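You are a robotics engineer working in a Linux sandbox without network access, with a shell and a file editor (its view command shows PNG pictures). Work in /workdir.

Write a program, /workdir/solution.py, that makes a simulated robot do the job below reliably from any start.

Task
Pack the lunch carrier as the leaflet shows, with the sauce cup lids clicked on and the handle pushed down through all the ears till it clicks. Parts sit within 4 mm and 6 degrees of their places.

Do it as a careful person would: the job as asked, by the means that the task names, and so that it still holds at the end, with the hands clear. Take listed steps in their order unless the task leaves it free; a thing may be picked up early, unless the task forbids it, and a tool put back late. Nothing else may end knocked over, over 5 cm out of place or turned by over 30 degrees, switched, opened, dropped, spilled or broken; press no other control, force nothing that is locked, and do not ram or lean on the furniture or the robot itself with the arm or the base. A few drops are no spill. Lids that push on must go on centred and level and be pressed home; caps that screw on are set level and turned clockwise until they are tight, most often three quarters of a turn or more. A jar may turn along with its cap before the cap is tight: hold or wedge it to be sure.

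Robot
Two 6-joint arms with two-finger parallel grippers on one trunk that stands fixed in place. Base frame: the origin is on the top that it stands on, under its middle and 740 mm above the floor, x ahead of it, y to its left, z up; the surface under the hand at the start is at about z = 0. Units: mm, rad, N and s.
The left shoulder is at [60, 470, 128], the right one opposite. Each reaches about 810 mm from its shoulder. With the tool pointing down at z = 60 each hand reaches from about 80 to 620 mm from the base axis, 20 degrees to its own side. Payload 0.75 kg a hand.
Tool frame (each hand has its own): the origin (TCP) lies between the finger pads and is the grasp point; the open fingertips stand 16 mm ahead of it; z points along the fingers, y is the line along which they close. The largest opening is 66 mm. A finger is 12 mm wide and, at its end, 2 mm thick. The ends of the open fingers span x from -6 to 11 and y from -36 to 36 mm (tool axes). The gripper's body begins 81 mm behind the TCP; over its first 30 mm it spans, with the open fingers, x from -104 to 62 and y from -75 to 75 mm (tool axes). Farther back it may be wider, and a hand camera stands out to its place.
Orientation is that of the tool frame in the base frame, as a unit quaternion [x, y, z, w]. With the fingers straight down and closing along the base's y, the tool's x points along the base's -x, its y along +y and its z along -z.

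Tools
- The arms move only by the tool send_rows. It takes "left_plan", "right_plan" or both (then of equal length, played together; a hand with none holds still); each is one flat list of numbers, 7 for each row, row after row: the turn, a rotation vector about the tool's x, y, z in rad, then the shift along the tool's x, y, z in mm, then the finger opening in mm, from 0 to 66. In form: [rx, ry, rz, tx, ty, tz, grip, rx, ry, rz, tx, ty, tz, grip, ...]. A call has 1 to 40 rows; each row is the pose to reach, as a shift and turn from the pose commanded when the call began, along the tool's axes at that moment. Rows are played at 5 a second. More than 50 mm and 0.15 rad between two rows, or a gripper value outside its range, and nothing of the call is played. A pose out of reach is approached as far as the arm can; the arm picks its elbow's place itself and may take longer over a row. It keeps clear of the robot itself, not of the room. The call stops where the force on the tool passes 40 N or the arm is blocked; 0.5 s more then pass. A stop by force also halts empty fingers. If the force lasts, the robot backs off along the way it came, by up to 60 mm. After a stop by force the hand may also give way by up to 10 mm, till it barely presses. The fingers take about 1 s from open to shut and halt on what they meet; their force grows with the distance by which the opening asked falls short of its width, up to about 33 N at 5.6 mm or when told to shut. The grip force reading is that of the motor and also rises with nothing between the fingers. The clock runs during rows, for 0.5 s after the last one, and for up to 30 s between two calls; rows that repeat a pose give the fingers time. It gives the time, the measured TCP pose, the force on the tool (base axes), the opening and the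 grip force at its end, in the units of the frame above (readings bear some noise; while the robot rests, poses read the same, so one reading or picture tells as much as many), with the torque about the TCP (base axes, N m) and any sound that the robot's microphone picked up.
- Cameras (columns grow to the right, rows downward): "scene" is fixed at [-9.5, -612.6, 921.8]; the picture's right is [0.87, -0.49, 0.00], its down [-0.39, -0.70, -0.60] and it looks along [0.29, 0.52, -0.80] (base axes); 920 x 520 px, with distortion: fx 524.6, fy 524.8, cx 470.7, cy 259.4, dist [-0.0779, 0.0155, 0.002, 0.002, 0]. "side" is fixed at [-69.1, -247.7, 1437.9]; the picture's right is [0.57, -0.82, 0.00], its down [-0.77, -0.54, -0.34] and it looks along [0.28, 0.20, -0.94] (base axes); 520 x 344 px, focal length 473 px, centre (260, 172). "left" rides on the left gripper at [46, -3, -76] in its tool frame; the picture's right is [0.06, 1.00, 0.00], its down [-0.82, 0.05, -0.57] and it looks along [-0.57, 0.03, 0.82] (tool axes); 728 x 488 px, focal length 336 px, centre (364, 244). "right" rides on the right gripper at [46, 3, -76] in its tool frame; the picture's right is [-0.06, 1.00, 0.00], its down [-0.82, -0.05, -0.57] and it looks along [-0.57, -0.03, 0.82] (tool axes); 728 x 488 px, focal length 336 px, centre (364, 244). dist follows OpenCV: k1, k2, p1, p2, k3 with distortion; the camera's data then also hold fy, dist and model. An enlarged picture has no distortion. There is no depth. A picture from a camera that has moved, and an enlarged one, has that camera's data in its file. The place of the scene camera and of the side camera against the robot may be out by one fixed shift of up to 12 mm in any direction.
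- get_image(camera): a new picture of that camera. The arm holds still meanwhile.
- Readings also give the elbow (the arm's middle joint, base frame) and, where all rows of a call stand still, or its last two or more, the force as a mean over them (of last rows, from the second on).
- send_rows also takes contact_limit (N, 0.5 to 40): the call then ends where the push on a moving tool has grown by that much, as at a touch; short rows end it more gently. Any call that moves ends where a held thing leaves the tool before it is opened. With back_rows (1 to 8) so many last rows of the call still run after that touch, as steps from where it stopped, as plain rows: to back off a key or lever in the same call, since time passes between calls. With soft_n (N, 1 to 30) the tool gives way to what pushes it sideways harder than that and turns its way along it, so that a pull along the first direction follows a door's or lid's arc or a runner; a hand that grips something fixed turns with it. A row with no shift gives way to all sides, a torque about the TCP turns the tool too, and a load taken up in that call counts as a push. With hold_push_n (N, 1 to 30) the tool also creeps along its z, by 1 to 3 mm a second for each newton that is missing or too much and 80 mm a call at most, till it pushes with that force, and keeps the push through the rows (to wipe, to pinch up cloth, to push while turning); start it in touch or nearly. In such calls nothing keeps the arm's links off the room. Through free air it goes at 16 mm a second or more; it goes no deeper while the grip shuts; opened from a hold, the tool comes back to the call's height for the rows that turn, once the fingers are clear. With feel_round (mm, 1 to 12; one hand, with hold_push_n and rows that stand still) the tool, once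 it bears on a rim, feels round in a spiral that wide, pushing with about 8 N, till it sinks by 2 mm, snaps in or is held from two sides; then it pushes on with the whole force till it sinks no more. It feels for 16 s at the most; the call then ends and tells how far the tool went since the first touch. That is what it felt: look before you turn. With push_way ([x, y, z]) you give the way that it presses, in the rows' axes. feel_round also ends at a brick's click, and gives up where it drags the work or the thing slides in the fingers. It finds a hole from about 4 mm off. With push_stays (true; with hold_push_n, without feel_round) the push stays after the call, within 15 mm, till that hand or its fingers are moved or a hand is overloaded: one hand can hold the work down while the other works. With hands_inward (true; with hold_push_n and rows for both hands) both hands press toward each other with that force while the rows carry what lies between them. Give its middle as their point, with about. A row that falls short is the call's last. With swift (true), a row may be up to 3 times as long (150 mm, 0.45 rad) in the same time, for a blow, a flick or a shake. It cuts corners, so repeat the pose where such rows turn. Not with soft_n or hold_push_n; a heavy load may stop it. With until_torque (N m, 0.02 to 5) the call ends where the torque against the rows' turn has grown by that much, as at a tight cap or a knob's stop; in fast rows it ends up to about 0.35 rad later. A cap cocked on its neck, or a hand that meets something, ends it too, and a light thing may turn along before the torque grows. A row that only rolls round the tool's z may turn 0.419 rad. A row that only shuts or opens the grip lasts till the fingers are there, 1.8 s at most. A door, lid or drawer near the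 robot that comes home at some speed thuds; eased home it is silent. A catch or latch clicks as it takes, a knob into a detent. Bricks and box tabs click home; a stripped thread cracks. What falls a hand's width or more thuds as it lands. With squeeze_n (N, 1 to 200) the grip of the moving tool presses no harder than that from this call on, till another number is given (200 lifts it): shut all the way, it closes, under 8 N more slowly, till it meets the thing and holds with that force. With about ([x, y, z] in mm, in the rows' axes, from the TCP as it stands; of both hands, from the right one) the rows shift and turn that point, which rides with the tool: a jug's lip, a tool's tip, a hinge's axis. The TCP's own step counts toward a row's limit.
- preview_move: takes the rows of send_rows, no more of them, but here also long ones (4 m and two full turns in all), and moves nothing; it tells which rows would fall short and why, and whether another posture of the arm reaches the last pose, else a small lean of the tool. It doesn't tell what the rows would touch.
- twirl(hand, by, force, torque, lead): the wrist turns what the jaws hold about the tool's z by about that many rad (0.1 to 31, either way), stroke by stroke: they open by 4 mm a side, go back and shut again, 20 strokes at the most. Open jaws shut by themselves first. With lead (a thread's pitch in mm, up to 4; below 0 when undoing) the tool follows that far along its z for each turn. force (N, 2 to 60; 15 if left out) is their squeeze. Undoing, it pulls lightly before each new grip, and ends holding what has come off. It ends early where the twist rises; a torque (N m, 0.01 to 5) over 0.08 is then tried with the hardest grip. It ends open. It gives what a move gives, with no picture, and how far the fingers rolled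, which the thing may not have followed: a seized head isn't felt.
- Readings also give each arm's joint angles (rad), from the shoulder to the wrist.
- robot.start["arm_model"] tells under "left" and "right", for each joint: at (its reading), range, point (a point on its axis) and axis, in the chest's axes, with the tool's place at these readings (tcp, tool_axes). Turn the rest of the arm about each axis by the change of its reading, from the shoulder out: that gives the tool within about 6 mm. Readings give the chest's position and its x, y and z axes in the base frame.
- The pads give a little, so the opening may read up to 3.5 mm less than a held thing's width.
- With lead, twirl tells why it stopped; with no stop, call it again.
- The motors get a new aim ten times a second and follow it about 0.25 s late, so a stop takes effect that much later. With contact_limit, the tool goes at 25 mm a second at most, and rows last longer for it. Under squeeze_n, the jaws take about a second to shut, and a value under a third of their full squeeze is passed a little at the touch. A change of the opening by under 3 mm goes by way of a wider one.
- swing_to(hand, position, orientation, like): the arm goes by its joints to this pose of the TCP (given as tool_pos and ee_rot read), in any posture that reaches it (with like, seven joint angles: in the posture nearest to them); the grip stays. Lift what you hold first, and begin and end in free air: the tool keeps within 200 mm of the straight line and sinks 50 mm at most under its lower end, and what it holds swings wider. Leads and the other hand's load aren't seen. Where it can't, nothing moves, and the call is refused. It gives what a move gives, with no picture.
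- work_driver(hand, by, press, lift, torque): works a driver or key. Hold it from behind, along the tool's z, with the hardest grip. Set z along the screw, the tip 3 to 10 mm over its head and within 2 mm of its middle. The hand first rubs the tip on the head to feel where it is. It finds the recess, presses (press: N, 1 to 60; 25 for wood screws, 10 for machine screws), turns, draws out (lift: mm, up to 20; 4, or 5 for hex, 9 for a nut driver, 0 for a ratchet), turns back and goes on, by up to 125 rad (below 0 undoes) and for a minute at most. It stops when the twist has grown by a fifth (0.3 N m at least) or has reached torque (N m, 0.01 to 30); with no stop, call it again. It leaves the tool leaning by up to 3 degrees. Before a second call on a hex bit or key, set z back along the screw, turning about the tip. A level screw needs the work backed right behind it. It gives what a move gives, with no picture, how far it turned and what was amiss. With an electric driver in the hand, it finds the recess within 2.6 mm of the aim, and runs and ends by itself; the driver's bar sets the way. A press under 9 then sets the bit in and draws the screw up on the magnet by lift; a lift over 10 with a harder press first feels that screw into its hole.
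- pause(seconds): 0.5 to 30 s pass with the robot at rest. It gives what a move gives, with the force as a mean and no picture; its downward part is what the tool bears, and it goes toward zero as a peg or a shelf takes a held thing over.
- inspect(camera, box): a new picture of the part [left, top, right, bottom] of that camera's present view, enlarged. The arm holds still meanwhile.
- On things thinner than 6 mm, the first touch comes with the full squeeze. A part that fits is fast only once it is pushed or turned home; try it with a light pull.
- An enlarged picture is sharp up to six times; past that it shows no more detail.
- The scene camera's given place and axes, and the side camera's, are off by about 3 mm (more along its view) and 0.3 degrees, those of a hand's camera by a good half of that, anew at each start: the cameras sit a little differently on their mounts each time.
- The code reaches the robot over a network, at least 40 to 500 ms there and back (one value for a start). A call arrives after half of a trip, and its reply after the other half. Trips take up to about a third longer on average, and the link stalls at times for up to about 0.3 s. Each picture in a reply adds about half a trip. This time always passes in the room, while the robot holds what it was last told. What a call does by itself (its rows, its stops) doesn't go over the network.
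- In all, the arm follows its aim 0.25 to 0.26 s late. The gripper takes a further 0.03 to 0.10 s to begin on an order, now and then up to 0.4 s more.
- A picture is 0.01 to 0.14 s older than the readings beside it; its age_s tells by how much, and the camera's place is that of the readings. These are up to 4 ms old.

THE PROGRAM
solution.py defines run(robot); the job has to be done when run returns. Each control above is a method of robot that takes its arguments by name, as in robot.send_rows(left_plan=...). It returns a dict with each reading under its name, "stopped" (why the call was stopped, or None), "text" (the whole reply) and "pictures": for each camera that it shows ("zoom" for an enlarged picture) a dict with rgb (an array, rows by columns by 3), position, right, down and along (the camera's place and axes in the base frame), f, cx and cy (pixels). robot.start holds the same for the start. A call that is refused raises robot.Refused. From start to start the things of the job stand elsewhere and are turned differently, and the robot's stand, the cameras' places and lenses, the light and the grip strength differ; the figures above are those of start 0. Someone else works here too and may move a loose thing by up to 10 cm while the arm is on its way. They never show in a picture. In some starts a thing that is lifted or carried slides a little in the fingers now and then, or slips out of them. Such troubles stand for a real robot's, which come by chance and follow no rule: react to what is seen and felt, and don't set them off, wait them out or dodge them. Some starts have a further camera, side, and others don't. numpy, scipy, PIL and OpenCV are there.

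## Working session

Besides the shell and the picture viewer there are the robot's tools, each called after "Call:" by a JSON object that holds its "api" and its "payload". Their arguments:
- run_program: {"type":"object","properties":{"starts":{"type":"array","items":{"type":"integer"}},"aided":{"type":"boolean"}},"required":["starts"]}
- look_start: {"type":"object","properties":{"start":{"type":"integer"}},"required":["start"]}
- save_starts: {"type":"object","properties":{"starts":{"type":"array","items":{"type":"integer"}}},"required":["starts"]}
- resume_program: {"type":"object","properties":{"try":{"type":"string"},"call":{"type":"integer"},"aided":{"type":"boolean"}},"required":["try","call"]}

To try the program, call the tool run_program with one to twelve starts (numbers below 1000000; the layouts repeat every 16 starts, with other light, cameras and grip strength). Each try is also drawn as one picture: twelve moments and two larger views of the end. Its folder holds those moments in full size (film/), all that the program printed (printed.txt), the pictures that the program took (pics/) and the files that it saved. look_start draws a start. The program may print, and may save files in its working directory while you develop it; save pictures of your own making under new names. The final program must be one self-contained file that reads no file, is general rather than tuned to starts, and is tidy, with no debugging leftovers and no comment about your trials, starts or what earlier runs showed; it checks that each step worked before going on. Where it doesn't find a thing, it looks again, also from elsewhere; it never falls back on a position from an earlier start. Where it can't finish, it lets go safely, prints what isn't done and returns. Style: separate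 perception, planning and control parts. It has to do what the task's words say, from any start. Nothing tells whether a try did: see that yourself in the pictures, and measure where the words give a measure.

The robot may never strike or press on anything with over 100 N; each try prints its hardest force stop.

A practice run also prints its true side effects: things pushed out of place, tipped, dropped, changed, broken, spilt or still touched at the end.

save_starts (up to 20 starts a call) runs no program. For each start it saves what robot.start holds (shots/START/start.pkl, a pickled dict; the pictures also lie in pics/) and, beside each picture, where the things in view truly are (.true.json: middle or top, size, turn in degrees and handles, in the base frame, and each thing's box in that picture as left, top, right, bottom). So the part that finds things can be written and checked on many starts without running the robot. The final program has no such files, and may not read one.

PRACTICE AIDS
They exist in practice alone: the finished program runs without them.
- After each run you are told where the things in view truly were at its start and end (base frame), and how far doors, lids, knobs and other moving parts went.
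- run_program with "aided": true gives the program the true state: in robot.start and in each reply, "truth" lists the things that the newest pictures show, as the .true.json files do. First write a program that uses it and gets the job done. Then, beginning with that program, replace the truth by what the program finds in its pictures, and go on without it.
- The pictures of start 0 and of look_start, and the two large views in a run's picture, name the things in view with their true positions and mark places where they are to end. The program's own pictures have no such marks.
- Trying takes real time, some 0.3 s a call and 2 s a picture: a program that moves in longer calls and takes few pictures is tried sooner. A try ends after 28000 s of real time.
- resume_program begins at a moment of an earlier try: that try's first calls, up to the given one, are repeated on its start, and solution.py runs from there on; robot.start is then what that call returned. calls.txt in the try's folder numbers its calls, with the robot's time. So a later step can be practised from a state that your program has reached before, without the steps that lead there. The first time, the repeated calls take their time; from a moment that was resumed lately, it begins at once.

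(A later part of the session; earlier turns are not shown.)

Call:
{"api": "run_program", "payload": {"starts": [6,2], "aided": true}}

```text
start 6: the program ran to its end; ended at 221 s after 103 calls; force stops 0; side effects: none; picture: runs/010_start6/film.png
truly, at the start (base frame, mm): teal tin middle [260.0, -72.0, 26.0], turned -93.0 degrees; cream tin middle [183.0, 162.0, 26.0], turned 73.0 degrees; yellow tin middle [410.0, 15.0, 26.0], turned -97.0 degrees; tin lid middle [382.0, -470.0, 17.0], turned -42.0 degrees; sauce cup middle [423.0, 294.0, 16.0], turned -150.0 degrees; spring roll middle [144.0, -322.0, 13.0], turned -81.0 degrees; sauce cup middle [317.0, 233.0, 16.0], turned -38.0 degrees; spring roll middle [139.0, -55.0, 13.0], turned 93.0 degrees; sauce cup lid middle [442.0, 145.0, 6.0], turned -61.0 degrees; sauce cup lid middle [173.0, 361.0, 6.0], turned -10.0 degrees; carrier handle middle [397.0, -184.0, 107.0], turned -91.0 degrees; handle holder middle [399.0, -184.0, 25.0], turned -91.0 degrees; square dish middle [257.0, -245.0, 4.0], turned -90.0 degrees; leaflet middle [632.0, 276.0, 133.0], turned -97.0 degrees
truly, at the end (base frame, mm): teal tin middle [260.0, -72.0, 26.0], turned -93.0 degrees; cream tin middle [183.0, 162.0, 26.0], turned 73.0 degrees; yellow tin middle [410.0, 15.0, 26.0], turned -97.0 degrees; tin lid middle [382.0, -470.0, 17.0], turned -42.0 degrees; sauce cup middle [423.0, 294.0, 16.0], turned -150.0 degrees; spring roll middle [144.0, -322.0, 13.0], turned -81.0 degrees; sauce cup middle [317.0, 233.0, 16.0], turned -38.0 degrees; spring roll middle [139.0, -55.0, 13.0], turned 93.0 degrees; sauce cup lid middle [442.0, 145.0, 6.0], turned -61.0 degrees; sauce cup lid middle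 [173.0, 361.0, 6.0], turned -10.0 degrees; carrier handle middle [397.0, -184.0, 107.0], turned -91.0 degrees; handle holder middle [399.0, -184.0, 25.0], turned -91.0 degrees; square dish middle [257.0, -245.0, 4.0], turned -90.0 degrees
[0.7 0.8 4. ] r10 [ 1.3 -1.  -0.4] r7 [-0.2 -0.9  1.5] r3 [ 1.4 -1.   0.6] r8 [-0.3  1.7 -0.3] r10 [-0.2 -0.  -0.5] r9
[-1.8 -0.7 -1.8] r5 [ 0.8 -0.5  0.2] r7 [ 0.7 -0.2  1.7] r6 [1.4 1.7 1.5] r8 [-0.5 -1.1  1.1] r5 [-0.1 -0.8  0.8] r5 [ 0.5 -0.2  0.5] r8 [-0.6  0.8  0.1] r13
[1.5 0.4 2.4] r6 [ 0.2  1.  -2.8] r7 [ 0.1 -0.3 -0.1] r5
[ 0.4 -0.2  1.9] r4 [ 0.3 -1.5  2.5] r1 [ 1.  -0.8  1.3] r4 [-1.7  0.8 -1. ] r7 [-0.2  0.4 -1.5] r5 [-0.7  0.2 -1.9] r3 [ 0.2 -0.4  1.3] r4 [ 0.2 -0.4  1.6] r4
[ 0.2  0.3 -1.9] r4 [ 0.1 -0.8 -0.4] r5 [-0.3 -0.9  1. ] r2 [1.5 0.7 2.2] r10 [-1.4 -0.5 -0.5] r4 [-0.1  1.7 -1.9] r6 [-0.1 -0.1 -0.1] r3
[-0.4  0.8 -0.6] r2 [ 0.7 -0.1  0.7] r2 [-0.1 -0.8  1.5] r3 [0.7 0.5 1.7] r10 [ 0.3 -0.2 -0.4] r2 [-0.1 -0.  -1. ] r3
[-2.4 -0.3 -1.3] r3 [-1.2 -0.5 -0.4] r3 [ 2.3 -0.4  2.6] r10 [-2.2  0.1 -1.8] r6 [ 1.6 -0.3  1.5] r3 [ 2.2  0.9 -0.7] r4 [-2.7 -0.2 -1.3] r13 [ 0.2  0.2 -1.3] r5
[[-0.13  1.28  2.6   1.22 -1.3  -1.13]
 [ 0.25  5.06  2.64  1.22 -1.73 -3.17]
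 [-0.71 -0.6   6.45  3.06 -2.83 -0.78]] 114.4
[-0.8  0.2  1. ] r5 [-0.5  0.4  0.6] r3 [2.9 0.4 2.2] r16 [-2.4 -2.7 -2.4] r6 [-0.9 -0.6 -2.1] r9 [-0.2  1.  -0.5] r9 [-2.2 -1.4 -0.9] r7 [ 0.1 -0.2 -0.7] r5
[-0.7  0.1 -1. ] r2 [0.9 0.9 1.3] r5 [ 1.2 -0.1  2.1] r3 [ 1.  -0.6 -0.4] r7 [-1.9 -0.6 -2.7] r9 [-0.5  1.  -0.5] r2 [2.3 1.8 0.9] r14 [1.1 0.3 1.5] r6
[-1.3 -1.6  0.1] r7 [ 0.4 -0.3  0.2] r4 [1.3 1.  2.1] r5 [0.  0.3 1.7] r4 [0.6 0.2 1.5] r5 [ 0.6 -0.7 -1.1] r3 [-0.7  1.3 -2. ] r5 [-0.3  1.1 -0.8] r7
[ 0.3  0.6 -0.3] r3 [-0.2  0.1  0.1] r3
[-0.5  0.6  1.2] r12 [ 1.1 -0.4  0.7] r4 [ 1.1 -0.5  2.6] r4 [-0.1 -0.7 -3. ] r3 [-0.   0.3 -0.1] r4
[-0.1 -0.  -0.2] r6 [0.3 0.1 0.7] r3
[-0.3 -0.5  0.3] r6 [0.2 1.2 0.5] r4 [0.2 1.1 3.4] r4 [ 0.8 -2.9 -0.6] r3 [1.7 0.5 1. ] r3 [0.8 1.5 1. ] r3 [-0.6 -0.   0.9] r11 [-0.7  0.1  0.7] r11
[[-0.4   1.14 -2.24 -2.69  1.2   2.73]
 [-0.82  4.95 -1.78 -4.79  5.74  2.96]
 [-0.58 -0.98 -6.05 -4.62 -1.54  6.6 ]] 221.1

start 2: the program ran to its end; ended at 190 s after 87 calls; force stops 0; side effects: none; picture: runs/010_start2/film.png
truly, at the start (base frame, mm): teal tin middle [261.0, -38.0, 26.0], turned -94.0 degrees; cream tin middle [95.0, 154.0, 26.0], turned -96.0 degrees; yellow tin middle [467.0, 74.0, 26.0], turned 178.0 degrees; tin lid middle [297.0, -415.0, 17.0], turned -145.0 degrees; sauce cup middle [326.0, 311.0, 16.0], turned 104.0 degrees; spring roll middle [147.0, -329.0, 13.0], turned 26.0 degrees; sauce cup middle [320.0, 142.0, 16.0], turned -54.0 degrees; spring roll middle [127.0, -151.0, 13.0], turned 17.0 degrees; sauce cup lid middle [438.0, 294.0, 6.0], turned -97.0 degrees; sauce cup lid middle [453.0, 193.0, 6.0], turned 42.0 degrees; carrier handle middle [416.0, -135.0, 107.0], turned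 -73.0 degrees; handle holder middle [418.0, -134.0, 25.0], turned -73.0 degrees; square dish middle [257.0, -245.0, 4.0], turned -90.0 degrees; leaflet middle [676.0, 137.0, 133.0], turned -91.0 degrees
truly, at the end (base frame, mm): teal tin middle [261.0, -38.0, 26.0], turned -94.0 degrees; cream tin middle [95.0, 154.0, 26.0], turned -96.0 degrees; yellow tin middle [467.0, 74.0, 26.0], turned 178.0 degrees; tin lid middle [297.0, -415.0, 17.0], turned -145.0 degrees; sauce cup middle [326.0, 311.0, 16.0], turned 104.0 degrees; spring roll middle [147.0, -329.0, 13.0], turned 26.0 degrees; sauce cup middle [320.0, 142.0, 16.0], turned -54.0 degrees; spring roll middle [127.0, -151.0, 13.0], turned 17.0 degrees; sauce cup lid middle [438.0, 294.0, 6.0], turned -97.0 degrees; sauce cup lid middle [453.0, 193.0, 6.0], turned 42.0 degrees; carrier handle middle [416.0, -135.0, 107.0], turned -73.0 degrees; handle holder middle [418.0, -134.0, 25.0], turned -73.0 degrees; square dish middle [257.0, -245.0, 4.0], turned -90.0 degrees
[-0.8 -0.8 -1.4] r1 [0.2 0.4 0.3] r4 [1.8 0.  3.2] r8 [-0.1 -0.6  1.6] r5 [ 0.3 -1.3 -1.6] r2 [-0.3  0.6 -0.7] r7 [-0.5 -0.7 -0.3] r13 [0.4 0.2 2.1] r5
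[-1.  -0.2 -1.6] r4 [-0.1  0.4 -0.4] r3 [0.2 0.5 0. ] r3 [ 0.3 -1.6  1.9] r6 [0.8 0.2 1.7] r5 [-0.1  0.7  0.2] r1 [-0.8 -2.2 -1.5] r5 [-0.9  0.6 -0.8] r3
[0.1 1.2 0.3] r2 [ 0.9 -0.1 -0. ] r5 [ 1.2 -0.2  3.4] r2 [ 0.5 -0.3  0.7] r2 [-1.   0.7 -0.1] r4 [-0.8 -0.5 -0.3] r1 [-0.8 -0.6 -0.2] r4 [ 1.7  0.3 -0.3] r13
[ 0.1 -0.5  0.3] r4 [ 0.3 -0.2  0.1] r4
[ 0.3 -0.6  1.2] r4 [-0.9 -0.1 -1. ] r4 [0.9 0.2 0.9] r4 [ 1.7 -0.2  2.5] r9 [-1.2 -0.1 -1.5] r10 [-0.  -0.1 -2.1] r5 [-0.7  0.4 -1.6] r3 [0.3 0.2 0.5] r3
[ 0.1  0.1 -1. ] r4 [0.7 0.8 1.5] r4 [1.1 0.6 3.9] r4 [-0.2  0.1 -0.7] r5
[ 0.6 -0.5 -0.8] r2 [-0.1 -0.  -0.6] r1
[[-0.01  2.77  1.16  1.19 -0.67 -0.59]
 [-0.01  6.38  0.91  2.79  0.61 -4.28]
 [-0.02  3.33  3.16  1.38 -2.94  2.22]] 102.5
[-0.4 -0.3 -0.4] r3 [ 0.8 -1.1  1.6] r6 [ 1.  -0.8  1.6] r2 [-2.3  1.1 -2.1] r2 [-0.3  0.4 -1.2] r5 [ 1.7 -1.  -0.6] r3 [ 1.3 -1.1 -1. ] r12 [-1.1  1.3 -1.3] r13
[ 0.3 -0.5  0.1] r3 [-0.8 -0.1 -0.4] r2 [ 1.8 -0.1  1.7] r10 [-0.3 -0.3  0.1] r7 [0.  1.1 0.2] r2 [-0.3  0.2  0.2] r5
[1.3 1.6 4.3] r9 [ 0.7 -0.5 -0.8] r7 [-0.2  0.   0.2] r3
[-0.4  0.1 -0.7] r4 [-0.3  0.1 -0.6] r4
[-0.2  0.1 -0.5] r4 [ 0.2 -0.3  0.2] r4
[-0.2 -0.7 -0.2] r4 [-0.3 -0.  -1.1] r4
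[0.6 0.1 1. ] r3 [ 0.5  0.2 -0. ] r4 [1.  0.5 2.5] r7 [-1.4 -1.  -0.6] r4 [-1.3 -0.2 -2.4] r3 [-0.4  0.4 -1.2] r2 [-0.6  0.2 -1.2] r3 [ 1.3  0.3 -0. ] r4
[[ 1.52  2.11 -2.13 -3.63  0.79  1.72]
 [ 2.35  4.28 -3.66 -6.58  1.34  3.92]
 [ 2.97  3.11 -3.79 -6.11  1.43  2.11]] 189.8
```

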